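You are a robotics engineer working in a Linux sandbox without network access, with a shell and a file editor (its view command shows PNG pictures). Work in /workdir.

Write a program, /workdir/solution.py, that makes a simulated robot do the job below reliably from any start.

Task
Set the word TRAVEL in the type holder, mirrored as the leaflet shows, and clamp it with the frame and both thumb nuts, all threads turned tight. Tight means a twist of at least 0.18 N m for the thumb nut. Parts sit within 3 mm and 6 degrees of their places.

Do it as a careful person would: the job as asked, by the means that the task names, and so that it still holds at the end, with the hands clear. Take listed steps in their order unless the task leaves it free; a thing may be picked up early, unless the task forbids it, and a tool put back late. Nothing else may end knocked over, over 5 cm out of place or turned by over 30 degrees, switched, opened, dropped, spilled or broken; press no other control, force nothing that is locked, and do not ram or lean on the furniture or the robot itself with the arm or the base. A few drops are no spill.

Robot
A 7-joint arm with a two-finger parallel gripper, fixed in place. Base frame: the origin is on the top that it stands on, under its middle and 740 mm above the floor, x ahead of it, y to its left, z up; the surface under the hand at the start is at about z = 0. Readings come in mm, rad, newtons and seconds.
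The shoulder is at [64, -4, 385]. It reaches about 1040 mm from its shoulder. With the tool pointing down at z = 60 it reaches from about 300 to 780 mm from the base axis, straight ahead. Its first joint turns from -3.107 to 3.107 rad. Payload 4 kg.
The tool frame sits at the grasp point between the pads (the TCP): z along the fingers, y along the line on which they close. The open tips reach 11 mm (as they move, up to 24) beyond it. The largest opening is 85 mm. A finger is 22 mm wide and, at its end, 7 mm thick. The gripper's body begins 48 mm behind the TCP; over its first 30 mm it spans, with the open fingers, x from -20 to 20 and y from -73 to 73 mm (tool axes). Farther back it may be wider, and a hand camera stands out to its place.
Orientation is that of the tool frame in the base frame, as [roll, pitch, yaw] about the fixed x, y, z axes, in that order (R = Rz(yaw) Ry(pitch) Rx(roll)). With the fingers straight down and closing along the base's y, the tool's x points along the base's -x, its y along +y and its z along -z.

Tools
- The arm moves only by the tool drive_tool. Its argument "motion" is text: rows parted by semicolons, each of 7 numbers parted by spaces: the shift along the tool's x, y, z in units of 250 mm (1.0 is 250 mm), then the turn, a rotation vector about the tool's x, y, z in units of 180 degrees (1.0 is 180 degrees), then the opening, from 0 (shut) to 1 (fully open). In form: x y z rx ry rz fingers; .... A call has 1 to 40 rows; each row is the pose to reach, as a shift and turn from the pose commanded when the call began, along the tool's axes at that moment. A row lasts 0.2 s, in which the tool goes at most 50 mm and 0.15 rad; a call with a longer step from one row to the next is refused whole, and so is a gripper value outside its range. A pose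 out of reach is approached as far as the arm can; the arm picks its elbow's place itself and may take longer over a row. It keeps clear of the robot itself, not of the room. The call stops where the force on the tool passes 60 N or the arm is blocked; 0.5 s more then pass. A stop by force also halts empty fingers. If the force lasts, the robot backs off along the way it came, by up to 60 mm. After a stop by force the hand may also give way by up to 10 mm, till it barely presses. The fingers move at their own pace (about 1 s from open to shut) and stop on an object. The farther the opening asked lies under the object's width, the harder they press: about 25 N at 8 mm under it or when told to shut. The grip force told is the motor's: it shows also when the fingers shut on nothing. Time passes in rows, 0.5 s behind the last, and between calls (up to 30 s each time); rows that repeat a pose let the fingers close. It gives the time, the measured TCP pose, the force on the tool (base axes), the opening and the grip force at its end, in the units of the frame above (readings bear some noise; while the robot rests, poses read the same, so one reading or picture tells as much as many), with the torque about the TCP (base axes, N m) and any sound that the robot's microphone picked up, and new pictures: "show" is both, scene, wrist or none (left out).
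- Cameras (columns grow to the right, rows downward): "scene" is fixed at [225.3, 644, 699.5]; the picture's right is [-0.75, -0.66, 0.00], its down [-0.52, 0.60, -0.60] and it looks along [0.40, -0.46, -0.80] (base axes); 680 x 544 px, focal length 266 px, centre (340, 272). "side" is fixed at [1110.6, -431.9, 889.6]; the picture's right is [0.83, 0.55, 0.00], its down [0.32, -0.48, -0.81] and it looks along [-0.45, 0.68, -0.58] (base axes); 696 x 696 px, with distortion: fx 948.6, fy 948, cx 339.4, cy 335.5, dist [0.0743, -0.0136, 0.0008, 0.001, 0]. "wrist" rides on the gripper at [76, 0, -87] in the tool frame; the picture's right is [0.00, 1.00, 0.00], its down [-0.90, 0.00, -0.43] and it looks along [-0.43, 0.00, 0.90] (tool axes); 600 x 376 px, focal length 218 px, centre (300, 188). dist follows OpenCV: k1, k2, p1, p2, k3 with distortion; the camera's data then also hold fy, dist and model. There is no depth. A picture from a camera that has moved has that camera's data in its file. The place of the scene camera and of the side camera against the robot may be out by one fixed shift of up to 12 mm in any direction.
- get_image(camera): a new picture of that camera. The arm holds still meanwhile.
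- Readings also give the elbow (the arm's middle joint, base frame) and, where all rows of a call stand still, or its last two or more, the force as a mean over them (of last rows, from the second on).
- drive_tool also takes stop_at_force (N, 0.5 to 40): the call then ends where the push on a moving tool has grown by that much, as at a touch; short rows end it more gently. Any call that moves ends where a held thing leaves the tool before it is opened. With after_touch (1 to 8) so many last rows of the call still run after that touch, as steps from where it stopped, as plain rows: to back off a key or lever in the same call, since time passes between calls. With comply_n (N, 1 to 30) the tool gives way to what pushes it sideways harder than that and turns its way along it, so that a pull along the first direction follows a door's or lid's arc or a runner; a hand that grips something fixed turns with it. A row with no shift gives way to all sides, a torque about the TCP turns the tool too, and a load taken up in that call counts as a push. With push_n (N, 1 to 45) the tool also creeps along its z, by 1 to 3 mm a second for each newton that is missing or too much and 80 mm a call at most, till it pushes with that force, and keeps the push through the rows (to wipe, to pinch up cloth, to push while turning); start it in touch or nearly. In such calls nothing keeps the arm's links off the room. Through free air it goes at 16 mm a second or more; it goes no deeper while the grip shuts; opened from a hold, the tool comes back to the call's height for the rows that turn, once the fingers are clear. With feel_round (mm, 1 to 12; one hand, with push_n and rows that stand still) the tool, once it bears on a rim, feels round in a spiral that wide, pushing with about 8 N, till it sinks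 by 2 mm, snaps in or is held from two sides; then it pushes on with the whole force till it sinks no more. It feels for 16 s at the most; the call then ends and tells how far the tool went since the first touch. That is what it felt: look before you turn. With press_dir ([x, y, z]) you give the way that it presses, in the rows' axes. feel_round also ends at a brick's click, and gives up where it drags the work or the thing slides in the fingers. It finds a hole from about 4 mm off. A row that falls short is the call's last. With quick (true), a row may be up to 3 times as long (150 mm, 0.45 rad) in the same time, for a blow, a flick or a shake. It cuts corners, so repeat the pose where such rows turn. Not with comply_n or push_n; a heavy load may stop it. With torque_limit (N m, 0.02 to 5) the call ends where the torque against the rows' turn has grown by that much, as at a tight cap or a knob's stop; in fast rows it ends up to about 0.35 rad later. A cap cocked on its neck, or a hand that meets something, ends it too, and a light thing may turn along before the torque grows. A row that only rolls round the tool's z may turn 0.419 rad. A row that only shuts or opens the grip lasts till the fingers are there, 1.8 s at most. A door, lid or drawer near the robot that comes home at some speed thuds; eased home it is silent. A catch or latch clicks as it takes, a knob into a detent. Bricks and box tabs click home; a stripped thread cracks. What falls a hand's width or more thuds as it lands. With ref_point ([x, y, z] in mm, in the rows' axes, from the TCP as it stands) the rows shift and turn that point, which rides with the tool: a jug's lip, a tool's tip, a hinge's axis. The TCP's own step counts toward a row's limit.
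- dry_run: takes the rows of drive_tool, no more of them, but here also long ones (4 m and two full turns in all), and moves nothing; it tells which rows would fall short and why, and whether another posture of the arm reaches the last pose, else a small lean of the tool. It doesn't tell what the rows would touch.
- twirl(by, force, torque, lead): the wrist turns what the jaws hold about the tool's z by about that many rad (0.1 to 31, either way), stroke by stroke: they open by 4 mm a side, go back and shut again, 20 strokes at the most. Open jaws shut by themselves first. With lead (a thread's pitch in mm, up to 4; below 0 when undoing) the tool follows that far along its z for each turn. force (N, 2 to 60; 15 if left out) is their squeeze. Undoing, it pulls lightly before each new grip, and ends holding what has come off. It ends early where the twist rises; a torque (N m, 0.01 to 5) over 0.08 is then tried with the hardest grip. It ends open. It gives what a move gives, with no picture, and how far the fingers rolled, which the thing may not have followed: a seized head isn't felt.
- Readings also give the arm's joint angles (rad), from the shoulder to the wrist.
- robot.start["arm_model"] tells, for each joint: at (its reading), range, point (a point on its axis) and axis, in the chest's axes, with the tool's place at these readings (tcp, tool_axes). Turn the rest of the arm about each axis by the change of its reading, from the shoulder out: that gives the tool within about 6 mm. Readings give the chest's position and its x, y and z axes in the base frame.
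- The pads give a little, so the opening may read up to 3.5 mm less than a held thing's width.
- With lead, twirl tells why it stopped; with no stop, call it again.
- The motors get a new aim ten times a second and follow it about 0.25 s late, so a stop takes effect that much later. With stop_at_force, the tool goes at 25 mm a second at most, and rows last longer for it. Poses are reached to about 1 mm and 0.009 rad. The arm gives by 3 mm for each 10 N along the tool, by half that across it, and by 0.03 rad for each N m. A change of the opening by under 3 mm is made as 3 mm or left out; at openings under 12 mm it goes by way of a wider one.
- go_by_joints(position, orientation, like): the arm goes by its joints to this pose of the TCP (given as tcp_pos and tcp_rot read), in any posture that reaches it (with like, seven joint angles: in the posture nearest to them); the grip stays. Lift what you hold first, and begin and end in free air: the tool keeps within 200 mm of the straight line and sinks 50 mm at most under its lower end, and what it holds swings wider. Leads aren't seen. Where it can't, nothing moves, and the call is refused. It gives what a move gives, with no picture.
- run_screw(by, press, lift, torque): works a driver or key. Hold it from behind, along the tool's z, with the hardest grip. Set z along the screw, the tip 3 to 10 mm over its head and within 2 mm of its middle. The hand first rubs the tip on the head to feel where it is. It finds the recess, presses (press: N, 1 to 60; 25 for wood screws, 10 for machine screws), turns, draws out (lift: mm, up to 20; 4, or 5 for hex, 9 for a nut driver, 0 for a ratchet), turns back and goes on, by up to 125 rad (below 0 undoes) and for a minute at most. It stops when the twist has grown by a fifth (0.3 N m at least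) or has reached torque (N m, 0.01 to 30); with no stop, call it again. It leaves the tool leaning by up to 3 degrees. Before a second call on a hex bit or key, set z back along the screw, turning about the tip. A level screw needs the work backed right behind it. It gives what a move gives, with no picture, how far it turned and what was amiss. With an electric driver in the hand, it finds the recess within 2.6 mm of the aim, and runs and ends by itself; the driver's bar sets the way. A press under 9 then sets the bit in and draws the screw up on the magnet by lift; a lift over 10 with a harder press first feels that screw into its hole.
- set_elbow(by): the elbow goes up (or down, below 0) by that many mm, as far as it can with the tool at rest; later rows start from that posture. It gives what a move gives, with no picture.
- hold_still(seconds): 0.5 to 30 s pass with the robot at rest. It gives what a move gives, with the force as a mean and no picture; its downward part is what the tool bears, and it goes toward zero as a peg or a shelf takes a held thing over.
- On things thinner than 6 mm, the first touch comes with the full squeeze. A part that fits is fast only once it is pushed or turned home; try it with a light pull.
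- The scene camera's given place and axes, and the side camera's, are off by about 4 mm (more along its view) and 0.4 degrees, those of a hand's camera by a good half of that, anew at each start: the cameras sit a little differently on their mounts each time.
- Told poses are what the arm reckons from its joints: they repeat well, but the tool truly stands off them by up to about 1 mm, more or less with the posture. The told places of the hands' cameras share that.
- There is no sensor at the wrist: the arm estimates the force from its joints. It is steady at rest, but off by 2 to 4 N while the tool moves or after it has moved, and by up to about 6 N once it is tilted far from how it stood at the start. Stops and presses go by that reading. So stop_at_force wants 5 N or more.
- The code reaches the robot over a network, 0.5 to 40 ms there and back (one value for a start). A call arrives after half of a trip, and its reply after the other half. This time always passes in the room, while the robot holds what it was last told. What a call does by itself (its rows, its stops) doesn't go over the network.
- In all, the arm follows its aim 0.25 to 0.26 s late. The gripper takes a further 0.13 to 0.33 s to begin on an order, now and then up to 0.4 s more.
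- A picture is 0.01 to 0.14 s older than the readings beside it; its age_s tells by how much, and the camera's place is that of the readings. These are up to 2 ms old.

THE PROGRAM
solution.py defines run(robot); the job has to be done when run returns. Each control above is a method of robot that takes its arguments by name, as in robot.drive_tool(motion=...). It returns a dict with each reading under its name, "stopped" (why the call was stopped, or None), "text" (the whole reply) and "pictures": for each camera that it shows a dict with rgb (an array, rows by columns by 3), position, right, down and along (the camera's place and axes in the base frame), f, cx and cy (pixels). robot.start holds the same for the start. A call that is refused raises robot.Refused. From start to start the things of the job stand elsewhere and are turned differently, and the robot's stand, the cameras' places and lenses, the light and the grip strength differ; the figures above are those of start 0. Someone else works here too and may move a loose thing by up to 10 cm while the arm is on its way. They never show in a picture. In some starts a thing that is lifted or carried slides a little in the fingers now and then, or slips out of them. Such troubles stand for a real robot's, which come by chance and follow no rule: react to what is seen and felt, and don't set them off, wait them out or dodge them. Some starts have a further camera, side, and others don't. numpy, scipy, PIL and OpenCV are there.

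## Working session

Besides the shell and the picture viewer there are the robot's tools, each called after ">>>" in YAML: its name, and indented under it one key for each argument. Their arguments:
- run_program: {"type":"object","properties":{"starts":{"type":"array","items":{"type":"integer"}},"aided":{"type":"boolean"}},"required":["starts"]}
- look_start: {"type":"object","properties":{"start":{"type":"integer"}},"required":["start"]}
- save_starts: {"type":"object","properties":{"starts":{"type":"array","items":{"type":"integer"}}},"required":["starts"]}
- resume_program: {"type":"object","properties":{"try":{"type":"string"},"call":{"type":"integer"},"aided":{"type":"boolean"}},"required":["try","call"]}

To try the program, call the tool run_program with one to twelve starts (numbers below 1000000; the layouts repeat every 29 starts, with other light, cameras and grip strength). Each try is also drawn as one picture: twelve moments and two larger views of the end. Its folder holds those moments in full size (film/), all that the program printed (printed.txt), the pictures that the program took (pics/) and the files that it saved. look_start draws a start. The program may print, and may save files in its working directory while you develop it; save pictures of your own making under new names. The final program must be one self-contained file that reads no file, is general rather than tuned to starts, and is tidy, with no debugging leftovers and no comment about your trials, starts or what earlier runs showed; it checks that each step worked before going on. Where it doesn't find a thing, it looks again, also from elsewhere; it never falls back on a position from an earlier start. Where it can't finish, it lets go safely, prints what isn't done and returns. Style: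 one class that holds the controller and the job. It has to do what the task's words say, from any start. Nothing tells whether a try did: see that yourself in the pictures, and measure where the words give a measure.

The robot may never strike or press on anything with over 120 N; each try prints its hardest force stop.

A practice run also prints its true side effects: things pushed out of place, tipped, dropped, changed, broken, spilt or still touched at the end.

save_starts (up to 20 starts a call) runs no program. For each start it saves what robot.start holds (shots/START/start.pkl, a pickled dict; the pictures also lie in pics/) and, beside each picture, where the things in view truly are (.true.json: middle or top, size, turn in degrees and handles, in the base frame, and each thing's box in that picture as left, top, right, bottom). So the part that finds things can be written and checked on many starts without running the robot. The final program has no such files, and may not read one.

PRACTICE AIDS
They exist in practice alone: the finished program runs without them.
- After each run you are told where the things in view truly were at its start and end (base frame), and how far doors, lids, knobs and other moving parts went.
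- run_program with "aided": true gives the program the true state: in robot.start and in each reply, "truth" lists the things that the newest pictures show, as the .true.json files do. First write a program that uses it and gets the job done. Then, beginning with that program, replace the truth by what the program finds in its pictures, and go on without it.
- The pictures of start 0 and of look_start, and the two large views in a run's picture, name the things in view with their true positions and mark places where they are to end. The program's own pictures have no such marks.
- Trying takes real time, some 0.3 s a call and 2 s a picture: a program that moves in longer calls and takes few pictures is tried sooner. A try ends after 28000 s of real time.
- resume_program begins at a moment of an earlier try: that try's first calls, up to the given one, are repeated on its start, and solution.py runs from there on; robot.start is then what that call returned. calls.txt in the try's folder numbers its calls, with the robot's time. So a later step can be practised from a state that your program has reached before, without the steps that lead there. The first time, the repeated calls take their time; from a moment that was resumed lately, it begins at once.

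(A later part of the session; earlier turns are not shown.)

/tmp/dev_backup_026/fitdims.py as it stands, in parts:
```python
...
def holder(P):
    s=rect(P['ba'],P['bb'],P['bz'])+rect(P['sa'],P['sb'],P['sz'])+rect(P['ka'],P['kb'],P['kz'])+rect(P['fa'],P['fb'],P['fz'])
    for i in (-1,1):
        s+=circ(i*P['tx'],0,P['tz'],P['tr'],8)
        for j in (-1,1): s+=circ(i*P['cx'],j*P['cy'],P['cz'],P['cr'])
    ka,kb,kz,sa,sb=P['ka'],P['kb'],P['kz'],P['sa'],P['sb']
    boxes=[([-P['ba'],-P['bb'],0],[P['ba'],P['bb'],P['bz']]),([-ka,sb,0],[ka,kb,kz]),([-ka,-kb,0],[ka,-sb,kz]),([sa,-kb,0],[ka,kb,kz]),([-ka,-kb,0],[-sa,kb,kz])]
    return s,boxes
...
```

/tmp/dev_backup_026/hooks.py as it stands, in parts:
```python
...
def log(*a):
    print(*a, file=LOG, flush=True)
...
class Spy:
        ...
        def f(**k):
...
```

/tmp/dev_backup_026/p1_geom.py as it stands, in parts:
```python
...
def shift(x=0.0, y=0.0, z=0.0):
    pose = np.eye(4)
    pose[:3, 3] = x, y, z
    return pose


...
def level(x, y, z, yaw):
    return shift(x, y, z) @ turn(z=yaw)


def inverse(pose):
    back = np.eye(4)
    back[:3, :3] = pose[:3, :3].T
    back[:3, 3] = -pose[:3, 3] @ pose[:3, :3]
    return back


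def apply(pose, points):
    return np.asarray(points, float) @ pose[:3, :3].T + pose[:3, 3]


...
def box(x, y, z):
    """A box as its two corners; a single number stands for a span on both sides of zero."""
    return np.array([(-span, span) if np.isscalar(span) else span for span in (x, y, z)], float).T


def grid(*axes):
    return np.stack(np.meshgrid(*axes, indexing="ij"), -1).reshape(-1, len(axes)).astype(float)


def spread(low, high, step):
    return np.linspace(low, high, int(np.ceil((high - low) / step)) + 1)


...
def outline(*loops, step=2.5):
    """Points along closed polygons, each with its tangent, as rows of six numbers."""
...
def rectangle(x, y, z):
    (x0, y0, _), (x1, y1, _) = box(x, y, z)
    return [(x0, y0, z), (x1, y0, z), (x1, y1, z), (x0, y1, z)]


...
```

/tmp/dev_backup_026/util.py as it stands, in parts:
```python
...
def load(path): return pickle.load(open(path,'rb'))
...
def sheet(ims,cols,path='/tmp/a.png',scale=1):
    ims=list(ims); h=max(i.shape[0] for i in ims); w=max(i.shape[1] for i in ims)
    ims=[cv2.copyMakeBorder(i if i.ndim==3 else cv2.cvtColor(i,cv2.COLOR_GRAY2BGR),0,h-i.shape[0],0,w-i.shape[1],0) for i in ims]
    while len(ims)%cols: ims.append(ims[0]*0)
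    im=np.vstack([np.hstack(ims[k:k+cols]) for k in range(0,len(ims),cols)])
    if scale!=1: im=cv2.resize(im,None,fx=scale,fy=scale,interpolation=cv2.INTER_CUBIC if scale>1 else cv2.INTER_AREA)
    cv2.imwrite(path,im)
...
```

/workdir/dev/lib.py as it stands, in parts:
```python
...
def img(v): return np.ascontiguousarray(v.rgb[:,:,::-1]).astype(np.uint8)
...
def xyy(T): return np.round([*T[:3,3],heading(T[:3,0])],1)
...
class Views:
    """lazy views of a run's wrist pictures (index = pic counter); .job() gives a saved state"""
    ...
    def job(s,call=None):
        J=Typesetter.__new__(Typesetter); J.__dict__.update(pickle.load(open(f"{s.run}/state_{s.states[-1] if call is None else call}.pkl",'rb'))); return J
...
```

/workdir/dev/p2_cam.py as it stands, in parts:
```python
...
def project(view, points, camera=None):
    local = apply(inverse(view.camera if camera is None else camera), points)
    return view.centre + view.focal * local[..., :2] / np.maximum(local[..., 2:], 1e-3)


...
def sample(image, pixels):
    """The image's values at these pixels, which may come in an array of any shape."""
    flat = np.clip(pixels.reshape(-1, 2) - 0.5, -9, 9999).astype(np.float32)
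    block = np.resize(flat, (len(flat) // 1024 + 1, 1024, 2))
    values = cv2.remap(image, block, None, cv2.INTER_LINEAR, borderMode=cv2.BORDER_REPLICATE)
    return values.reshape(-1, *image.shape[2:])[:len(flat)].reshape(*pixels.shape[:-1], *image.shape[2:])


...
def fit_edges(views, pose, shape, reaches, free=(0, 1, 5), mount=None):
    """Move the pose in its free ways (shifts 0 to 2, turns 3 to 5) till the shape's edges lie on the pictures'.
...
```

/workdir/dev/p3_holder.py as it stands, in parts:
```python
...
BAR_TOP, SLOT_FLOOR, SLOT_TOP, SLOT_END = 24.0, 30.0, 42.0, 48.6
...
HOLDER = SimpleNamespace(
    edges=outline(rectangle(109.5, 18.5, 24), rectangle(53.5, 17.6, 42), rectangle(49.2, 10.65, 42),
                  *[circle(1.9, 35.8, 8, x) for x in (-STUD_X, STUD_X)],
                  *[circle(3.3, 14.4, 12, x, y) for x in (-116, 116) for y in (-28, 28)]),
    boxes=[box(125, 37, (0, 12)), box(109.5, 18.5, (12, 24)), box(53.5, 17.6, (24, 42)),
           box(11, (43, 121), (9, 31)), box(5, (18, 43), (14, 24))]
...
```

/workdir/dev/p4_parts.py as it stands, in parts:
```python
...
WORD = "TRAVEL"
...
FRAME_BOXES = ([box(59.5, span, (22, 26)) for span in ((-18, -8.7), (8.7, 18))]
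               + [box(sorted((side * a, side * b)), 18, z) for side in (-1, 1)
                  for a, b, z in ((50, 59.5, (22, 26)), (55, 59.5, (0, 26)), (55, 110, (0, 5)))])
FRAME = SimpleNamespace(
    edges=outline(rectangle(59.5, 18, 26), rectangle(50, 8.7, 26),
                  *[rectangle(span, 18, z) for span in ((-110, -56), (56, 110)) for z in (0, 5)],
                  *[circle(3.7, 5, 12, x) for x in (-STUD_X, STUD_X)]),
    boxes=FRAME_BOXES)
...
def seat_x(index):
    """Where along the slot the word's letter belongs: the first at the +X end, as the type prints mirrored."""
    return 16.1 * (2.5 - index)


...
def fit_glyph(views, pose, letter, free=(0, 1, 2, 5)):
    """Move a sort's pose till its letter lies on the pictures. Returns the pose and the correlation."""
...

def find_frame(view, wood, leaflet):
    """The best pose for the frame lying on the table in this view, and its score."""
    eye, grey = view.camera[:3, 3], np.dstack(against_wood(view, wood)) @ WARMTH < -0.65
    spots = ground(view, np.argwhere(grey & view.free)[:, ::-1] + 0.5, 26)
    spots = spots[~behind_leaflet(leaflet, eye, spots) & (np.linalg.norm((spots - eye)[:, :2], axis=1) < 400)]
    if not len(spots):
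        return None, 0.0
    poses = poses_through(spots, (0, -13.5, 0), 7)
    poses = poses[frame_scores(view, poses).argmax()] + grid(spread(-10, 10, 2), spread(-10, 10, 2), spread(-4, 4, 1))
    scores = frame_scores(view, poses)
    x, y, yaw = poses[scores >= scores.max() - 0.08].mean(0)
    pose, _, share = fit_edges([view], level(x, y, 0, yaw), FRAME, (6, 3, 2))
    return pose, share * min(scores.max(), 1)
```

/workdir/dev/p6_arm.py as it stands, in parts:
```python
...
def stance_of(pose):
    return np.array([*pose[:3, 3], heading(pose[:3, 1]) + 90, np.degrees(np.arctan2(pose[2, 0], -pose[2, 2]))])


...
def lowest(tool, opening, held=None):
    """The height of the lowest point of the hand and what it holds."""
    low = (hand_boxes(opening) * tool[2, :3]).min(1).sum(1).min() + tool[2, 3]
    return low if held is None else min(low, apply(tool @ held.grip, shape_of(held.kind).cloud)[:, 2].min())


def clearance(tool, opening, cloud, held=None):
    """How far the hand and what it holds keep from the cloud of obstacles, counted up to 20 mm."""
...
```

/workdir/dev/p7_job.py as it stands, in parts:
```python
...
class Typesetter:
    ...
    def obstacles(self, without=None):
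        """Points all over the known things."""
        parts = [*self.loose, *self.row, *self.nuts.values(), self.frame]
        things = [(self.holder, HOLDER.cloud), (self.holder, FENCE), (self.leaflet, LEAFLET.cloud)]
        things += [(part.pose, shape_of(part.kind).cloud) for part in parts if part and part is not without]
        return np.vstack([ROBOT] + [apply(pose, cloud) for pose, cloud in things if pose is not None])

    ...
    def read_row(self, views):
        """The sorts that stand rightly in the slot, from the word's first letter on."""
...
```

```bash
cd /workdir; cat dev/p6_arm.py; grep -n "lay_frame" runs/030_start121/log.txt
```

```text
# ---------------------------------------------------------------- the arm and the hand

# A stance is the hand's x, y, z, yaw and lean. With yaw the camera's side of the hand points that way;
# with lean the hand is turned about the line on which it closes, so that the camera rises.
SHOULDER = np.array([60.0, 0.0, 385.0])
UPPER_ARM, FOREARM, WRIST_TO_TCP, WIDE_OPEN = 420.8, 314.4, 309.5, 85.0

# The joints' limits with some room to spare. The first joint stops short of the pole on the robot's plate.
LIMITS = np.array([(-165, 97), (-125, 125), (-175, 175), (0, 150), (-125, 125), (-112, 112), (-170, 170)], float).T
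ROBOT = skin([box((-90, 130), (-145, 205), (70, 100)), box((15, 105), 45, (100, 430)),
              box((-95, -20), (120, 195), (100, 700))], 15)


def tool_pose(stance):
    return level(*stance[:4]) @ turn(x=180) @ turn(y=stance[4])


def stance_of(pose):
    return np.array([*pose[:3, 3], heading(pose[:3, 1]) + 90, np.degrees(np.arctan2(pose[2, 0], -pose[2, 2]))])


def raised(stance, height):
    return stance + [0, 0, height, 0, 0]


def wrist_of(stance):
    """The wrist's centre, from the shoulder."""
    return apply(tool_pose(stance), [0, 0, -WRIST_TO_TCP]) - SHOULDER


def tool_at(joints):
    """The tool's pose at these joint angles."""
    q1, q2, q3, q4, q5, q6, q7 = joints
    elbow = level(*SHOULDER, q1) @ turn(y=q2) @ level(0, -11.8, 0, -q3) @ shift(0, 13, UPPER_ARM)
    return elbow @ turn(y=q4) @ level(0, 0, FOREARM, -q5) @ turn(y=q6) @ level(0, 0, WRIST_TO_TCP, 180 - q7)


def postures(stance, margin=0.0):
    """The sets of joint angles that give this stance with the elbow straight up, that far within the limits."""
    wrist = wrist_of(stance)
    if not 250 + margin < np.linalg.norm(wrist) < 728 - margin or np.hypot(*wrist[:2]) < 170:
        return []
    bend = np.arccos(np.clip((wrist @ wrist - UPPER_ARM ** 2 - FOREARM ** 2) / (2 * UPPER_ARM * FOREARM), -1, 1))
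    q1, q4 = heading(wrist), np.degrees(bend)
    q2 = heading([wrist[2], np.hypot(*wrist[:2])]) - heading([UPPER_ARM / FOREARM + np.cos(bend), np.sin(bend)])
    hand = turn(y=-q2 - q4) @ turn(z=-q1) @ tool_pose(stance)
    q5 = -heading(hand[:2, 2]) if np.hypot(*hand[:2, 2]) > 0.05 else 0.0
    hand = turn(z=q5) @ hand
    q6 = heading([hand[2, 2], hand[0, 2]])
    q7 = 180 - heading((turn(y=-q6) @ hand)[:2, 0])
    both = wrap(np.array([[q1, q2, 0, q4, q5, q6, q7], [q1, q2, 0, q4, q5 + 180, -q6, q7 + 180]]))
    return [joints for joints in both if (LIMITS[0] + margin < joints).all() and (joints < LIMITS[1] - margin).all()]


def reachable(stance, margin):
    return bool(postures(stance, margin))


def strain(stance):
    """How far the wrist is wound at this stance."""
    return min((abs(joints[4]) + abs(joints[6]) for joints in postures(stance)), default=360)


@lru_cache(maxsize=None)
def hand_boxes(opening):
    """The hand in its own axes: tight around the finger ends, with room to spare around all else."""
    tip, pad = finger_tip(opening), opening / 2
    fingers = [box(11, sorted((side * pad, side * (pad + thickness))), (tip - far, tip - near))
               for side in (-1, 1) for thickness, near, far in ((7.5, 0, 18), (13, 18, 34))]
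    return np.array(fingers + [
        box(20, pad + 32, (-60, tip - 34)), box(22, 66 + opening / 7, (-92, -30)), box(42, 49, (-152, -70)),
        box(52, 52, (-360, -150)), box((38, 106), 25, (-122, -77)), box((38, 105), 49, (-180, -130)),
        box((-75, -38), 23, (-129, -81))])


def lowest(tool, opening, held=None):
    """The height of the lowest point of the hand and what it holds."""
    low = (hand_boxes(opening) * tool[2, :3]).min(1).sum(1).min() + tool[2, 3]
    return low if held is None else min(low, apply(tool @ held.grip, shape_of(held.kind).cloud)[:, 2].min())


def clearance(tool, opening, cloud, held=None):
    """How far the hand and what it holds keep from the cloud of obstacles, counted up to 20 mm."""
    gap = 20.0
    bodies = [(tool, hand_boxes(opening))] + ([] if held is None else [(tool @ held.grip, shape_of(held.kind).boxes)])
    for pose, boxes in bodies:
        points = apply(inverse(pose), cloud)
        points = points[((points > np.min(boxes, (0, 1)) - gap) & (points < np.max(boxes, (0, 1)) + gap)).all(1)]
        gap = min(gap, box_distance(points, boxes).min()) if len(points) else gap
    return gap


def descent_clearance(tool, opening, cloud):
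    return min(clearance(shift(z=height) @ tool, opening, cloud) for height in (0, 12, 24))


def between(a, b, most):
    """Evenly spaced points from a (left out) to b, no more than that far apart in any one of their numbers."""
    return np.linspace(a, b, int(np.ceil(max(1, *abs(b - a) / most))) + 1)[1:]


def change(start, goal):
    """From one stance to another, turning the short way round."""
    return np.r_[(goal - start)[:3], wrap(goal - start)[3:]]


def straight(start, goal, step):
    """The tool's poses on the straight way from one stance to another."""
    return [tool_pose(stance) for stance in between(start, start + change(start, goal), [step] * 3 + [5, 5])]


def sweep(a, b):
    """The tool's poses on the way from one posture to another, with all joints turning evenly."""
    return [tool_at(joints) for joints in between(np.array(a), np.array(b), [1.2] * 4 + [2, 2, 4])]


def plan_route(start, joints, goal, opening, cloud, held, floor, allowed=lambda place: True):
    """A way by the joints from the start stance to near the goal: up and across, by a detour if need be.

    The hand keeps above the floor height, off the cloud of obstacles and to the allowed places.
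    Returns the postures to pass and the stance at their end, or None if all ways are blocked.
    """
    @lru_cache(maxsize=None)
    def free(a, b, floor, gap=6):
        tools = sweep(a, b)
        return all(allowed(tool[:3, 3]) and lowest(tool, opening, held) > floor
                   and clearance(tool, opening, cloud, held) > gap for tool in tools[2::5] + tools)

    @lru_cache(maxsize=None)
    def departures(x, y, height):
        lift = max(0.0, floor + height - start_height)
        ways = postures(start + [x, y, lift, 0, 0], -11) if lift > 2 or x or y else [joints]
        ways = [(*way[:6], np.clip(joints[6] + wrap(way[6] - joints[6]), *LIMITS[:, 6])) for way in ways]
        return [way for way in ways if free(tuple(joints), way, min(floor, start_height - 5), min(6, start_gap - 2))]

    @lru_cache(maxsize=None)
    def arrivals(x, y, height):
        end = goal + [x, y, max(0.0, floor + height - lowest(tool_pose(goal), opening, held)), 0, 0]
        clear = all(reachable(stance, -4) and clearance(tool_pose(stance), opening, cloud, held) > 1
                    for stance in between(goal, end, 15))
        return [(tuple(way), end) for way in postures(end) if clear]

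    def detoured(a, b, offset):
        middle = (tool_at(a) + tool_at(b))[:3, 3] / 2 + offset
        return [[a, (*way[:6], twist), b] for way in postures(np.r_[middle, heading(middle - SHOULDER), 0])
                for twist in ((a[6] + b[6]) / 2, a[6], b[6])]

    start_height = lowest(tool_pose(start), opening, held)
    start_gap = clearance(tool_pose(start), opening, cloud, held)
    detours = [None] + [offset for size in (60, 130, 220) for offset in ring(size, 0, 8)]
    low, high = ([(0, 0, height) for height in heights] for heights in ((10, 35, 65), (105, 170, 280)))
    aslant = [tuple(step) for size, height in ((45, 10), (100, 25)) for step in ring(size, height, 8)]
    for steps, bends in ((low, detours), (low + aslant, [None]), (low + high, detours), (low + aslant, detours)):
        ends = sorted(product(steps, repeat=2), key=lambda pair: np.linalg.norm(pair, axis=1).sum())
        for detour, (first, last) in product(bends, ends):
            pairs = product(departures(*first), arrivals(*last))
            for a, (b, end) in sorted(pairs, key=lambda pair: abs(pair[0][4] - pair[1][0][4])):
                for way in [[a, b]] if detour is None else detoured(a, b, detour):
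                    if all(free(p, q, floor) for p, q in zip(way, way[1:])):
                        return np.array(way), end
    return None


def grip_faces(part):
    """For each way to take the part: the line to close on, the width, and points of the side that the pads meet."""
    if part.kind == "frame":
        return [((0, 1, 0), 36, grid(x + spread(-9, 9, 2), [0], [22.5, 24, 25.5])) for x in (0, -25, 25, -45, 45)]
    if part.kind == "nut":
        return [(axis, 26, grid([0], [0], spread(4.5, 13.5, 0.5))) for axis in ring(1, 0, 24)[:12]]
    return [((0, 1, 0), 20, grid(spread(-7.5, 7.5, 1), [0], spread(0.5, 15.5, 1))),
            ((1, 0, 0), 16, grid([0], spread(-9.5, 9.5, 1), spread(0.5, 15.5, 1)))]


def quarter_turns(part, closing):
    """No turn, and the quarter turns about the closing line that bring a fallen part nearest to standing upright."""
    ups = {angle: (turn(*(closing * angle)) @ part.pose)[2, 2] for angle in (-90, 90)}
    return [0] + [angle for angle, up in ups.items() if up > max(ups.values()) - 0.5 and not upright(part)]


def carrying_grips(part):
    """Ways to pick the part up in order to set it down elsewhere, a fallen part with a quarter turn.

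    Each is a cost, the stance, the part's width and the turn about the closing line; the cheapest come first.
    In a tight corner a sort may be taken askew.
    """
    grips = []
    body = apply(part.pose, shape_of(part.kind).cloud)
    skews = [0, -15, 15, -30, 30] if shape_of(part.kind) is SORT else [0]
    for (axis, width, side), flip, skew in product(grip_faces(part), (-90, 90), skews):
        if abs(part.pose[2, :3] @ axis) > 0.3:
            continue
        yaw, side = heading(part.pose[:3, :3] @ axis) + flip + skew, apply(part.pose, side)
        off_centre = np.linalg.norm((side.mean(0) - body.mean(0))[:2])
        closing = tool_pose([0, 0, 0, yaw, 0])[:3, 1]
        for angle, lean in product([0] if skew else quarter_turns(part, closing), range(-45, 56, 5)):
            if not -45 <= lean + angle <= 55 or (part.kind == "frame" and not -25 <= lean <= 40):
                continue
            axes = tool_pose([0, 0, 0, yaw, lean])[:3, :3]
            offsets = grid(range(-8, 9), [0], range(-4, 13))
            tips = side.mean(0) + offsets @ axes.T
            corners = tips[:, None] + np.array([[-11], [11]]) * axes[:, 0]
            room = np.min([(corners @ up).min(1) - (body @ up).min()
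                           for up in (np.eye(3)[2], turn(*(closing * angle))[2, :3])], 0)
            local = (side - tips[:, None]) @ axes
            cover = np.clip(np.minimum(11 - abs(local[..., 0]), -local[..., 2]) / 3, 0, 1).mean(1)
            costs = 2 / np.minimum(cover + 1e-3, 0.7) + 0.5 * np.maximum(6 - room, 0) + 0.1 * abs(offsets[:, 0])
            costs += 0.03 * (abs(lean) + abs(lean + angle)) + 0.1 * off_centre - 0.02 * room + 0.25 * abs(skew)
            costs += 0 if angle or upright(part) else 30
            for best in {np.where(room > least, costs, np.inf).argmin() for least in (1.5, 13)}:
                if room[best] > 1.5 and cover[best] > 0.08:
                    stance = np.r_[tips[best] - finger_tip(width) * axes[:, 2], yaw, lean]
                    grips.append((costs[best], stance, width, angle))
    return sorted(grips, key=lambda grip: grip[0])


def span_of(part, stance):
    """How wide the part is along the line on which the hand closes."""
    return np.ptp(apply(part.pose, shape_of(part.kind).cloud) @ tool_pose(stance)[:3, 1])


def setting_grips(part):
    """Ways to take an upright part from straight above, fit for putting it in its place: cost, stance and width."""
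    if part.kind == "frame":
        ways = [(cost, x, 19, yaw, 36) for cost, x in ((0, 0), (2, -15), (2, 15)) for yaw in (0, 180)]
    elif part.kind == "nut":
        ways = [(cost, 0, z, yaw, 26) for cost, z in ((0, 3.5), (4, 7)) for yaw in range(0, 360, 15)]
    else:
        ways = [(cost, -5.5, z, yaw, 20) for cost, z in ((0, 9.5), (2, 11.3), (6, 13.2)) for yaw in (0, 180)]
    return [(cost, stance_of(part.pose @ level(x, 0, z + finger_tip(width), yaw) @ turn(x=180)), width)
            for cost, x, z, yaw, width in ways]
177:lay_frame [] t=511 call=279 pic=82
```

```bash
cd /workdir; sed -n 177,260p runs/030_start121/log.txt | cut -c1-260; cat > /tmp/t.py <<'E'
exec(open('/workdir/dev/lib.py').read())
V=Views('030_start121')
sheet([img(V[i]) for i in (88,89,90,91,92,93,94,95)],2)
E
python /tmp/t.py
```

```text
lay_frame [] t=511 call=279 pic=82
  fetch [frame, <(4, 4)>] t=511 call=279 pic=82
    find [frame] t=511 call=279 pic=82
      examine_frame [<frame [101.0, -110.6, 0.0] 149.5>] t=511 call=279 pic=82
      -> [<frame [100.5, -111.4, 0.0] 149.5>] 
    -> <frame [100.5, -111.4, 0.0] 149.5> 
    pick [<frame [100.5, -111.4, 0.0] 149.5>, [541.9, 519.9, 42.1, 194.4, 0.0], 36, 48] t=515 call=283 pic=84
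      feel [[0, 0, -32.00]] t=523 call=285 pic=84
      -> -0.40 tcp(H) [100.8, -111.3, 41.7] F(H) [-2.5, 0.4, 1.9] w 48.4 
  measure_held [] t=539 call=290 pic=84
  -> None grip [-0.34, 0.0, 42.97] pitch 0.2 truth-est(tool) [0.7, 0.5, -1.8] tilt 0
  feel [[0, 0, -21.04]] t=540 call=292 pic=85
  -> 2.12 tcp(H) [0.4, 0.3, 66.1] F(H) [-0.2, -1.3, 2.1] w 36.0 
  release [] t=544 call=293 pic=85
  -> <frame [0.1, 0.3, 23.1] 0.1> tcp(H) [0.5, 0.3, 93.9] F(H) [1.4, -0.4, 1.1] w 44.4 
check_holder [] t=546 call=295 pic=85
-> None row [<T [40.8, -0.7, 30.0] 0.0>, <R [24.7, -0.4, 30.0] 0.4>, <A [8.7, -0.7, 30.0] 0.2>, <V [-7.4, -0.7, 30.0] 0.1>, <E [-23.3, -0.9, 30.0] 0.1>, <L [-39.6, -0.7, 30.0] 0.2>] frame <frame [0.7, 0.1, 23.3] 0.2> nuts [] tight set()
start_nut [1] t=554 call=300 pic=87
  fetch [nut, <(4, 4)>] t=554 call=300 pic=87
    find [nut] t=554 call=300 pic=87
      examine [[371.5, 604.5, 8.1]] t=554 call=300 pic=87
        recognise_fallen [[<view>, <view>], [371.5, 604.5, 14.5]] t=559 call=304 pic=89
        -> [nut, <(4, 4)>] 
      -> [<nut [39.2, 68.6, 0.2] -44.9>] 
    -> <nut [39.2, 68.6, 0.2] -44.9> 
    pick [<nut [39.2, 68.6, 0.2] -44.9>, [371.4, 604.2, 27.6, 45.0, 0.0], 26, 32] t=582 call=313 pic=93
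      POSTURE [ 56.  70.  -3.  43.   3.  67. 149.] [ 63.  71.   0.  45.   0.  63. -18.]
      STOP the held thing left the tool; the commanded pose is now the measured one 31.6
    !! pick: the arm was the held thing left the tool; the commanded pose is now the measured one
  !! fetch: the arm was the held thing left the tool; the commanded pose is now the measured one
!! start_nut: the arm was the held thing left the tool; the commanded pose is now the measured one
recover [] t=594 call=316 pic=93
check_holder [] t=596 call=318 pic=93
-> None row [<T [40.8, -0.7, 30.0] 0.0>, <R [24.7, -0.4, 30.0] 0.4>, <A [8.7, -0.7, 30.0] 0.2>, <V [-7.4, -0.7, 30.0] 0.1>, <E [-23.3, -0.9, 30.0] 0.1>, <L [-39.6, -0.7, 30.0] 0.2>] frame <frame [-2.2, 0.2, 23.8] 0.1> nuts [] tight set()
start_nut [1] t=603 call=323 pic=95
  fetch [nut, <(4, 4)>] t=603 call=323 pic=95
    find [nut] t=603 call=323 pic=95
      examine [[371.4, 604.2, 8.3]] t=603 call=323 pic=95
        recognise_fallen [[<view>, <view>], [356.4, 616.2, 14.5]] t=607 call=327 pic=97
      -> [<spot [37.0, 87.7, 0.0] -44.9>] 
      examine [[663.9, 617.8, 8.1]] t=607 call=327 pic=97
      -> [<nut [254.9, -128.4, 0.0] -44.9>] 
    -> <nut [254.9, -128.4, 0.0] -44.9> 
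    shift_part [<nut [254.9, -128.4, 0.0] -44.9>, <(4, 4)>] t=617 call=331 pic=99
      pick [<nut [254.9, -128.4, 0.0] -44.9>, [660.7, 614.3, 31.1, 45.0, 30.0], 26, 38.59] t=624 call=336 pic=101
        feel [[0, 0, -31.95]] t=633 call=339 pic=101
        -> -0.36 tcp(H) [251.3, -128.5, 30.7] F(H) [0.9, 0.2, 0.3] w 38.4 
      set_down [[526.6, 460.1, 31.1, 45.0, 30.0]] t=639 call=342 pic=101
        feel [[0, 0, -37.92]] t=644 call=345 pic=101
        -> 4.64 tcp(H) [47.9, -142.9, 31.7] F(H) [-2.8, -1.6, 6.7] w 25.6 
        release [] t=651 call=347 pic=101
        -> <nut [51.5, -142.8, -0.4] -45.1> tcp(H) [47.3, -143.1, 56.9] F(H) [-0.4, -0.2, 0.3] w 34.4 
    find [nut] t=654 call=349 pic=101
      examine [[529.2, 463.1, 7.7]] t=654 call=349 pic=101
      -> [<nut [51.7, -143.0, 0.0] -44.9>] 
    -> <nut [51.7, -143.0, 0.0] -44.9> 
    pick [<nut [51.7, -143.0, 0.0] -44.9>, [529.5, 463.1, 27.4, 45.0, 0.0], 26, 38] t=662 call=357 pic=103
      feel [[0, 0, -31.87]] t=670 call=361 pic=103
      -> -0.25 tcp(H) [51.4, -143.0, 27.1] F(H) [0.4, 0.4, 1.0] w 38.4 
  measure_held [] t=683 call=365 pic=103
  -> None grip [-0.22, 0.0, 26.9] pitch 0.0 truth-est(tool) [0.2, 0.1, 0.3] tilt 0
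  feel [[0, 0, -15]] t=684 call=367 pic=104
  -> 7.91 tcp(H) [95.0, -0.8, 62.6] F(H) [-0.4, -0.1, 0.4] w 25.2 stopped in row 11: the force on the tool
  measure_held [] t=687 call=368 pic=104
  -> None grip [0.69, 0.0, 27.2] pitch 0.0 truth-est(tool) [-0.7, -0.4, 0.4] tilt 0
  feel [[0, 0, 9]] t=696 call=371 pic=105
  -> 7.92 tcp(H) [94.7, -0.5, 61.7] F(H) [-1.3, -4.1, 2.0] w 25.2 stopped in row 13: the force on the tool
  release [] t=700 call=372 pic=105
  -> <nut [94.2, -1.2, 34.5] -173.7> tcp(H) [94.9, 0.8, 91.6] F(H) [-1.0, -0.6, 1.5] w 34.4 
check_holder [] t=702 call=374 pic=105
-> None row [<T [40.8, -0.7, 30.0] 0.0>, <R [24.7, -0.4, 30.0] 0.4>, <A [8.7, -0.7, 30.0] 0.2>, <V [-7.4, -0.7, 30.0] 0.1>, <E [-23.3, -0.9, 30.0] 0.1>, <L [-39.6, -0.7, 30.0] 0.2>] frame <frame [-2.2, 0.2, 23.8] 0.1> nuts [<nut [95.2, -0.0, 33.8] 0.0>] tight 
tighten_nut [1] t=708 call=379 pic=107
  feel [[0, 0, -25.00]] t=717 call=381 pic=107
  -> -0.25 tcp(H) [94.9, 0.0, 58.6] F(H) [-1.4, -0.9, 2.9] w 38.4 
      twirl [459.4, 593.7, 56.9] [  59.   80.   16.   28.  -17.   73. -156.] 38.4 15.359 6 | None | ['mean force: [1.32, -0.4, 0.33]', 'fingers rolled: 15.359', 'strokes: 6']
  feel [[0, 0, -25.00]] t=793 call=385 pic=107
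  -> -0.55 tcp(H) [94.4, -0.2, 58.3] F(H) [0.4, -0.8, 2.9] w 38.4 
      twirl [459.8, 594.3, 56.3] [  58.   81.   15.   25.  -16.   76. -156.] 38.4 15.359 6 | None | ['mean force: [-0.19, 0.09, 1.63]', 'fingers rolled: 15.359', 'strokes: 6']
  feel [[0, 0, -25.00]] t=868 call=389 pic=107
  -> -0.25 tcp(H) [95.0, -0.3, 58.6] F(H) [-0.1, 0.6, 1.2] w 38.4 
      twirl [459.4, 594.5, 58.5] [ 58.  80.   8.  26.  -8.  74. -78.] 39.6 2.129 3 | the twist at the wrist rose to the torque asked for | ['mean force: [1.1, 0.76, 1.06]', 'fingers rolled: 2.129', 'strokes: 3', 'stopped: the twist at the wrist rose to the tor
  feel [[0, 0, -25.00]] t=894 call=394 pic=107
  -> -0.05 tcp(H) [94.8, 0.1, 58.8] F(H) [-0.9, -2.2, 2.7] w 39.6 
      twirl [459.6, 594.4, 58.8] [ 56.  80.   0.  26.   0.  74. -17.] 39.6 0.297 2 | the twist at the wrist rose to the torque asked for | ['mean force: [0.23, -1.0, 0.18]', 'fingers rolled: 0.297', 'strokes: 2', 'stopped: the twist at the wrist rose to the to
```

View /tmp/a.png

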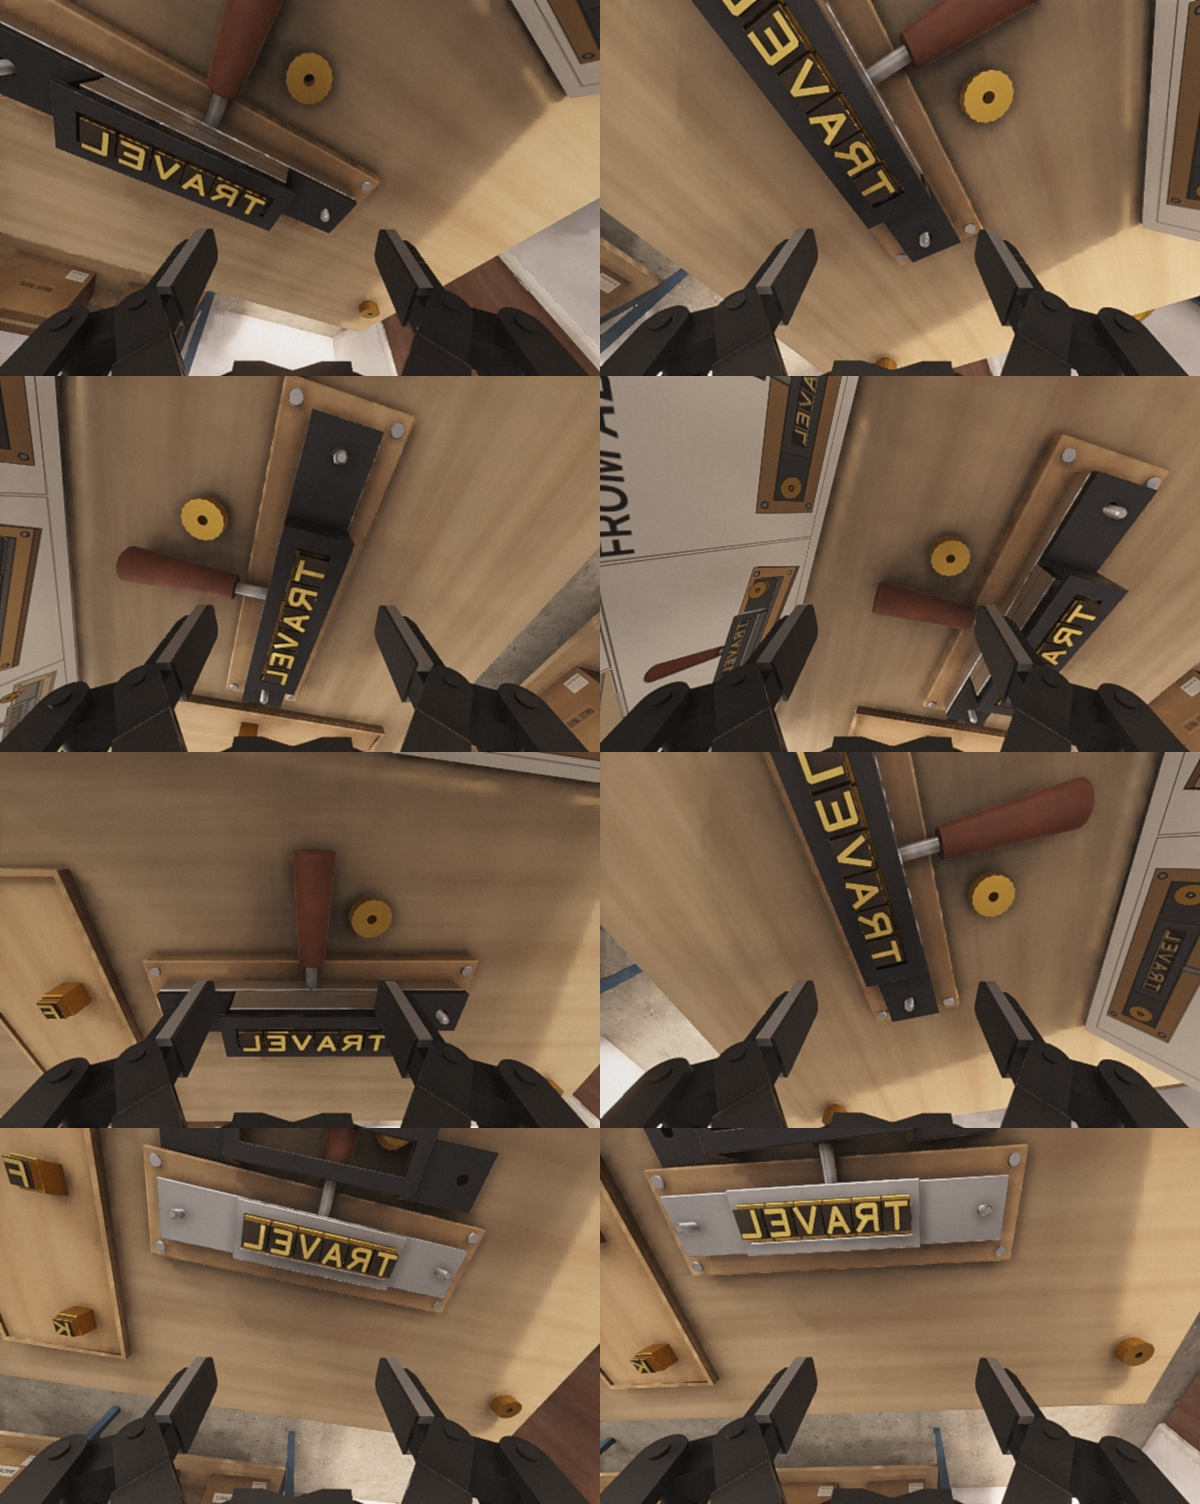

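```bash
cd /workdir; grep -nE "^ ?(311|312|313|314|315|316|317)\b" runs/030_start121/calls.txt | cut -c1-400; cat > /tmp/t.py <<'E'
exec(open('/workdir/dev/lib.py').read())
V=Views('030_start121')
H=V.st.holder
for i in (90,91,92,93):
    T=inverse(H)@V[i].tool
    print(i, stance_of(T), 'lowest 85',lowest(T,85),'32',lowest(T,32))
    J=V.job(300)
    for o in (85,60,36,32): print('  ',o,clearance(V[i].tool,o,J.obstacles()))
E
python /tmp/t.py; sed -n 1,40p runs/030_start121/printed.txt
```

```text
311:311 577.1 s get_image
312:312 581.9 s go_by_joints
313:313 581.9 s get_image
314:314 591.5 s drive_tool
315:315 592.4 s go_by_joints
316:316 594.0 s go_by_joints
317:317 594.9 s drive_tool
90 [14.76  0.19 69.45 14.91 -0.08] lowest 85 58.130673292491394 32 45.940747176567655
   85 20.0
   60 8.16791867166023
   36 -2.328378864786032
   32 -3.3401880418500234
91 [15.19 99.67 69.9  14.94 -0.04] lowest 85 58.62712859974822 32 46.41531731387791
   85 20.0
   60 19.857031698645596
   36 15.726329443867359
   32 15.441042838883394
92 [-10.38  42.6   69.56  89.71  -0.01] lowest 85 58.262008100790986 32 46.06754007839581
   85 16.140879421028284
   60 13.342836173362288
   36 13.365761698494879
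   32 13.365761698494879
93 [ 63.79  -0.87  69.3  164.75   0.11] lowest 85 58.17701947432385 32 45.87913762708649
   85 20.0
   60 9.2261011140361
   36 -1.7266520373132153
   32 -3.3097696600898416
Trouble with the step 'start the first nut': the arm was the held thing left the tool; the commanded pose is now the measured one.
Trouble with the step 'start the second nut': the fingers didn't get hold of the nut.
Trouble with the step 'start the second nut': the fingers didn't get hold of the nut.
Trouble with the step 'start the second nut': the fingers didn't get hold of the nut.
Trouble with the step 'start the second nut': the nut has left the fingers.
The word is set and clamped.
cpu 108 t 1688 calls 741 pics 207 arm 94
```

```bash
cd /workdir; cat dev/regress.py; ls runs | tail -80 | tr '\n' ' '; df -h /workdir | tail -1
```

```text
exec(open('/workdir/dev/lib.py').read())
import re
from multiprocessing import Pool
def one(run):
    out=[]
    try: V=Views(run)
    except Exception as e: return out
    L=open(V.run+'/log.txt').read().split('\n')
    if not L[0].startswith('locate_holder'): return out
    J=V.job(V.states[1]); H=J.holder
    first=True; found=[]
    for i,l in enumerate(L):
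        m=re.match(r' *survey \[.*pic=(\d+)',l)
        if m and first:
            first=False; k=int(m[1]); vs=[V[j] for j in range(k+1,k+8)]
            spots=J.spots_in(vs,apply(H,WORK_AREA.mean(0)),560); frames=J.frames_in(vs)
        m=re.match(r' *examine \[\[(.*?)\]\].*pic=(\d+)',l)
        if not m: continue
        n=re.match(r' *-> \[<(\w+) \[(.*?)\] ([-\d.]+)>',L[i+1])
        if not n or n[1] not in list(GLYPHS)+['nut']: continue
        k=int(m[2]); p=apply(H,np.array(eval(n[2]),float)); vs=[V[k+1],V[k+2]]
        sp=sorted(J.spots_in(vs,np.array(eval(m[1])),90),key=lambda s:gap_to(s,p))
        r=J.recognise(vs,centre_of(sp[0])) if sp else None
        if r is None or r[0]!=n[1] or np.linalg.norm(r[1][:3,3]-p)>0.7: out.append(f"{run} {k} {n[1]} {n[2]} now {r and (r[0],xyy(inverse(H)@r[1]),r[1][2,2].round())}")
    import layouts
    s=int(run.split('start')[1]); T=layouts.things(s%29 if s%29!=14 else 43)
    sure=[]
    for t in T:
        if 'sort' in t['name'] and 'letter' in t['name'] or t['name']=='thumb nut':
            c=np.array(t['centre']); q=[x.sure for x in spots if gap_to(x,c)<18]; sure.append(max(q,default=0))
    out.append(f"{run} least {np.sort(sure)[:3]} n>0.15 {sum(x.sure>0.15 for x in spots)} of {len(sure)} frames {len(frames)} {xyy(inverse(H)@frames[0]) if frames else ''}")
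    return out
if __name__=='__main__':
    runs=[r for r in sorted(os.listdir('runs')) if r[:3] in sys.argv[1:]]
    with Pool(2) as P:
        for r in P.imap(one,runs): print('\n'.join(r),flush=True)
003_start17 004_start1 005_start1 006_start1 007_start1 008_start1 009_start1 010_start0 010_start17 010_start28 011_start11 011_start2 011_start21 011_start23 011_start4 011_start43 011_start5 011_start7 011_start8 012_start0 013_start0 014_start0 015_start0 016_start0 017_start1 017_start17 017_start5 018_start0 019_start1 019_start17 019_start43 019_start5 020_start20 020_start5 021_start19 021_start23 021_start28 021_start46 021_start5 021_start6 022_start19 023_start19 024_start15 024_start19 024_start21 024_start28 024_start5 024_start6 025_start58 025_start60 025_start61 025_start62 025_start65 025_start66 025_start67 025_start68 025_start69 025_start70 026_start71 026_start74 026_start76 026_start78 026_start80 026_start82 026_start83 026_start84 026_start85 029_start71 030_start109 030_start114 030_start116 030_start120 030_start121 030_start80 030_start92 030_start94 /dev/vda        252G  4.4G   77G   6% /
```

```bash
cd /workdir; cat > dev/frames_test.py <<'E'
exec(open('/workdir/dev/lib.py').read())
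import re
from multiprocessing import Pool
TOP=SimpleNamespace(edges=outline(rectangle(59.5,18,26)),boxes=FRAME_BOXES)
WIN=SimpleNamespace(edges=outline(rectangle(50,8.7,26)),boxes=FRAME_BOXES)
ends=lambda x,z: SimpleNamespace(edges=np.array([[s*x,y,z,0,1,0] for s in (-1,1) for y in spread(-16,16,2)],float),boxes=[box(1,1,(-9,-8))])
def pairs(run):
    try: V=Views(run)
    except Exception: return
    L=open(V.run+'/log.txt').read().split('\n')
    if not L[0].startswith('locate_holder'): return
    on=False
    for i,l in enumerate(L):
        m=re.match(r'check_holder .*pic=(\d+)',l)
        if m and L[i+1].startswith('-> None'):
            k=int(m[1]); r=L[i+1]
            full='<L ' in r
            fr='frame <frame' in r
            if not full: continue
            nuts=r.split('nuts')[1].count('<nut')
            lab='on' if fr else 'off'
            if run=='030_start121' and k>=93: lab='off'
            yield V,k,lab,nuts
def one(run):
    out=[]
    for V,k,lab,nuts in pairs(run):
        vs=[V[k+1],V[k+2]]; H=V.st.holder; seat=H@shift(z=BAR_TOP)
        p,_,sh=fit_edges(vs,seat,FRAME,(6,4,3,2,2),range(6))
        p3,_,sh3=fit_edges(vs,seat,FRAME,(3,2,2),(0,1,5))
        top=fit_edges(vs,p3,TOP,(2,),(2,))
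        hb=fit_edges(vs,H,SimpleNamespace(edges=outline(rectangle(53.5,17.6,42)),boxes=HOLDER.boxes),(2,),(2,))
        # greys
        def g(xs,ys,z): return np.mean([np.median(sample(v.colour,project(v,apply(H,grid(xs,ys,[z]))))[:,2]) for v in vs])
        out.append((run,k,lab,nuts,sh,sh3,top[2],hb[2],g(spread(-45,45,5),[-14,14],50),g([-75,-70,70,75],[-10,0,10],29),V.st.wood[2],xyy(inverse(seat)@p)))
    return out
if __name__=='__main__':
    runs=[r for r in sorted(os.listdir('runs')) if r[:3] in sys.argv[1:]]
    R=[]
    with Pool(2) as P:
        for r in P.imap(one,runs): R+=r
    pickle.dump(R,open('/tmp/fr.pkl','wb'))
    for lab in ('on','off'):
        for nuts in (0,1,2):
            A=np.array([r[4:11] for r in R if r[2]==lab and r[3]==nuts])
            if len(A): print(lab,nuts,len(A)); print(np.percentile(A,[0,5,50,95,100],axis=0))
E
time python dev/frames_test.py 021 024 025 026 029 030
```

```text
on 0 38
[[0.58 0.47 0.61 0.08 3.63 3.68 4.47]
 [0.65 0.49 0.65 0.11 3.71 3.76 4.61]
 [0.75 0.71 0.79 0.24 3.96 3.99 4.9 ]
 [0.8  0.79 0.94 0.36 4.19 4.17 5.1 ]
 [0.83 0.82 0.95 0.37 4.26 4.24 5.16]]
on 1 86
[[0.57 0.45 0.58 0.04 3.62 3.66 4.47]
 [0.61 0.5  0.68 0.06 3.75 3.73 4.72]
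 [0.71 0.7  0.84 0.22 3.99 3.99 4.94]
 [0.78 0.78 0.95 0.37 4.17 4.13 5.1 ]
 [0.8  0.8  0.96 0.46 4.25 4.22 5.16]]
on 2 65
[[0.55 0.42 0.59 0.04 3.56 3.56 4.47]
 [0.59 0.51 0.67 0.07 3.69 3.62 4.63]
 [0.67 0.65 0.86 0.23 3.95 3.85 4.91]
 [0.75 0.76 0.97 0.37 4.16 4.01 5.1 ]
 [0.79 0.78 0.99 0.38 4.21 4.04 5.16]]
off 0 45
[[0.29 0.22 0.06 0.12 4.6  4.77 4.47]
 [0.34 0.28 0.16 0.27 4.73 4.82 4.72]
 [0.42 0.33 0.29 0.5  4.9  5.01 4.88]
 [0.49 0.41 0.51 0.79 5.21 5.21 5.1 ]
 [0.56 0.42 0.53 0.88 5.28 5.26 5.16]]
off 1 6
[[0.38 0.26 0.21 0.31 4.54 4.76 4.74]
 [0.39 0.26 0.22 0.33 4.58 4.76 4.74]
 [0.46 0.28 0.27 0.46 4.74 4.8  4.74]
 [0.52 0.4  0.46 0.58 4.83 4.87 4.74]
 [0.53 0.4  0.48 0.62 4.86 4.88 4.74]]
off 2 2
[[0.33 0.2  0.16 0.4  4.6  4.71 4.74]
 [0.33 0.2  0.16 0.41 4.6  4.71 4.74]
 [0.35 0.22 0.17 0.44 4.64 4.74 4.74]
 [0.38 0.23 0.17 0.47 4.67 4.78 4.74]
 [0.38 0.23 0.17 0.47 4.68 4.78 4.74]]
real	0m22.643s
user	0m40.517s
sys	0m1.067s
```

```bash
cd /workdir; cat > /tmp/t.py <<'E'
__name__='x'
exec(open('/workdir/dev/frames_test.py').read())
R=[]
for run in [r for r in sorted(os.listdir('runs')) if r[:3] in ('021','024','025','026','029','030')]:
    for V,k,lab,nuts in pairs(run):
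        vs=[V[k+1],V[k+2]]; H=V.st.holder
        def g(xs,ys,z,f=lambda v:v.colour): return np.mean([np.median(sample(f(v),project(v,apply(H,grid(xs,ys,[z])))),0) for v in vs],0)
        dark=np.mean([sample(v.stuff[...,1],project(v,apply(H,grid([-75,-70,70,75],[-10,0,10],[29])))).mean() for v in vs])
        foot=g([-75,-70,70,75],[-10,0,10],29)
        base=max(g([-100,-80,80,100],[-30],12)[2],g([-100,-80,80,100],[30],12)[2])
        R.append((run,k,lab,foot[2]-V.st.wood[2],foot[2]-base,dark))
for lab in ('on','off'):
    A=np.array([r[3:] for r in R if r[2]==lab]); print(lab,len(A)); print(np.percentile(A,[0,2,50,98,100],axis=0))
print(sorted([r for r in R if r[2]=='on'],key=lambda r:-r[3])[:4])
E
python /tmp/t.py; python - <<'E'
import pickle,numpy as np
R=pickle.load(open('/tmp/fr.pkl','rb'))
for lab in('on','off'):
    A=np.array([r[4]+r[6]-r[7] for r in R if r[2]==lab]); print(lab,np.percentile(A,[0,2,50,98,100]))
    A=np.array([r[6]-r[7] for r in R if r[2]==lab]); print(lab,np.percentile(A,[0,2,50,98,100]))
    A=np.array([r[11] for r in R if r[2]==lab]); print(lab,np.percentile(A,[0,2,50,98,100],axis=0))
E
```

```text
on 189
[[-1.18 -1.14  0.61]
 [-1.16 -1.11  0.64]
 [-0.97 -0.91  0.91]
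 [-0.79 -0.74  1.  ]
 [-0.74 -0.69  1.  ]]
off 53
[[-0.04 -0.01  0.  ]
 [-0.04 -0.01  0.  ]
 [ 0.13  0.15  0.  ]
 [ 0.26  0.25  0.  ]
 [ 0.3   0.25  0.03]]
[('030_start114', 74, 'on', np.float32(-0.74340963), np.float32(-0.69419), np.float32(0.81271774)), ('026_start78', 68, 'on', np.float32(-0.7621336), np.float32(-0.8003211), np.float32(0.6256225)), ('030_start114', 68, 'on', np.float32(-0.78079224), np.float32(-0.7825756), np.float32(0.95931697)), ('030_start114', 76, 'on', np.float32(-0.78342605), np.float32(-0.69313884), np.float32(0.9023159))]
on [0.89261804 0.97950012 1.34116827 1.59805888 1.72413569]
on [0.30220562 0.33711037 0.60553345 0.86404417 0.93876376]
on [[-1.4   -1.5   -3.3   -0.3  ]
 [-0.7   -1.    -1.924 -0.3  ]
 [ 0.7   -0.1   -0.5    0.   ]
 [ 1.524  1.2    0.148  0.3  ]
 [ 2.     1.5    0.5    0.3  ]]
off [-0.31625454 -0.23938997  0.23113384  0.55796075  0.60526142]
off [-0.72592062 -0.68294433 -0.17219886  0.09573504  0.14034326]
off [[-2.7   -1.4   -9.6   -0.5  ]
 [-2.4   -1.3   -9.168 -0.4  ]
 [ 0.7    0.1   -2.7    0.   ]
 [ 3.196  0.796  0.2    0.196]
 [ 3.3    0.8    0.7    0.2  ]]
```

```bash
cd /workdir; python - <<'E'
import re
p='dev/p4_parts.py'; s=open(p).read()
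s=s.replace('''def find_frame(view, wood, leaflet):''','''def frame_shows(views, pose):
    """Whether both of the frame's feet, at this pose, are clearly darker than what lies beside them."""
    def shades(xs, ys):
        points = apply(pose, grid(xs, ys, [5]))
        return np.concatenate([sample(view.colour[..., 2], project(view, points)) for view in views])

    return all(np.median(shades(xs, [-10, 0, 10])) < np.percentile(shades(xs, [-30, 30]), 75) - 0.35
               for xs in (spread(66, 78, 4), spread(-78, -66, 4)))


def find_frame(view, wood, leaflet):''')
open(p,'w').write(s)
E
cat > /tmp/t.py <<'E'
__name__='x'
exec(open('/workdir/dev/frames_test.py').read())
def contrast(views,pose):
    def shades(xs, ys):
        points = apply(pose, grid(xs, ys, [5]))
        return np.concatenate([sample(view.colour[..., 2], project(view, points)) for view in views])
    return min(np.percentile(shades(xs, [-30, 30]), 75)-np.median(shades(xs, [-10, 0, 10])) for xs in (spread(66, 78, 4), spread(-78, -66, 4)))
R=[]; F=[]; ROW=[]
for run in [r for r in sorted(os.listdir('runs')) if r[:3] in ('021','024','025','026','029','030')]:
    V=None
    for V,k,lab,nuts in pairs(run):
        vs=[V[k+1],V[k+2]]; H=V.st.holder
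        R.append((run,k,lab,contrast(vs,H@shift(z=24))))
        if lab=='on':
            sc=[]
            for index,letter in enumerate(WORD):
                seat=H@shift(seat_x(index),0,SLOT_FLOOR)
                sc.append(max(fit_glyph(vs,seat@shift(x),letter)[1] for x in (0,-2.5)))
            ROW.append((run,k,nuts,min(sc),len(V.st.read_row(vs))))
    if V is None: continue
    L=open(V.run+'/log.txt').read().split('\n')
    for i,l in enumerate(L):
        m=re.match(r' *examine_frame .*pic=(\d+)',l); n=m and re.match(r' *-> \[<frame \[(.*?)\] ([-\d.]+)',L[i+1])
        if n:
            k=int(m[1]); pose=V.st.holder@level(*eval(n[1]),float(n[2])); F.append((run,k,contrast([V[k+1],V[k+2]],pose)))
for lab in ('on','off'):
    A=np.array([r[3] for r in R if r[2]==lab]); print(lab,len(A),np.percentile(A,[0,2,50,98,100]))
print('loose',len(F),sorted(F,key=lambda f:f[2])[:5])
print(len(ROW),sorted(ROW,key=lambda r:r[3])[:8], Counter(r[4] for r in ROW))
E
time python /tmp/t.py
```

```text
on 189 [0.61 0.64 0.76 1.   1.07]
off 53 [-0.41 -0.38 -0.28 -0.17 -0.15]
loose 47 [('025_start68', 67, np.float32(0.53815365)), ('025_start68', 75, np.float32(0.5532789)), ('030_start109', 84, np.float32(0.59504414)), ('024_start15', 68, np.float32(0.612689)), ('026_start76', 74, np.float32(0.6416631))]
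189 [('021_start28', 372, 1, np.float64(0.8453061409048046), 6), ('024_start28', 90, 2, np.float64(0.8874460811169821), 6), ('021_start28', 464, 1, np.float64(0.9233424637701602), 6), ('021_start28', 84, 1, np.float64(0.9241826322759101), 6), ('030_start92', 76, 1, np.float64(0.9255551752709053), 6), ('024_start28', 76, 0, np.float64(0.927569681682651), 6), ('024_start28', 84, 1, np.float64(0.9297600707393924), 6), ('024_start28', 82, 1, np.float64(0.9305618143206327), 6)] Counter({6: 189})
real	2m2.047s
user	2m1.098s
sys	0m0.490s
```

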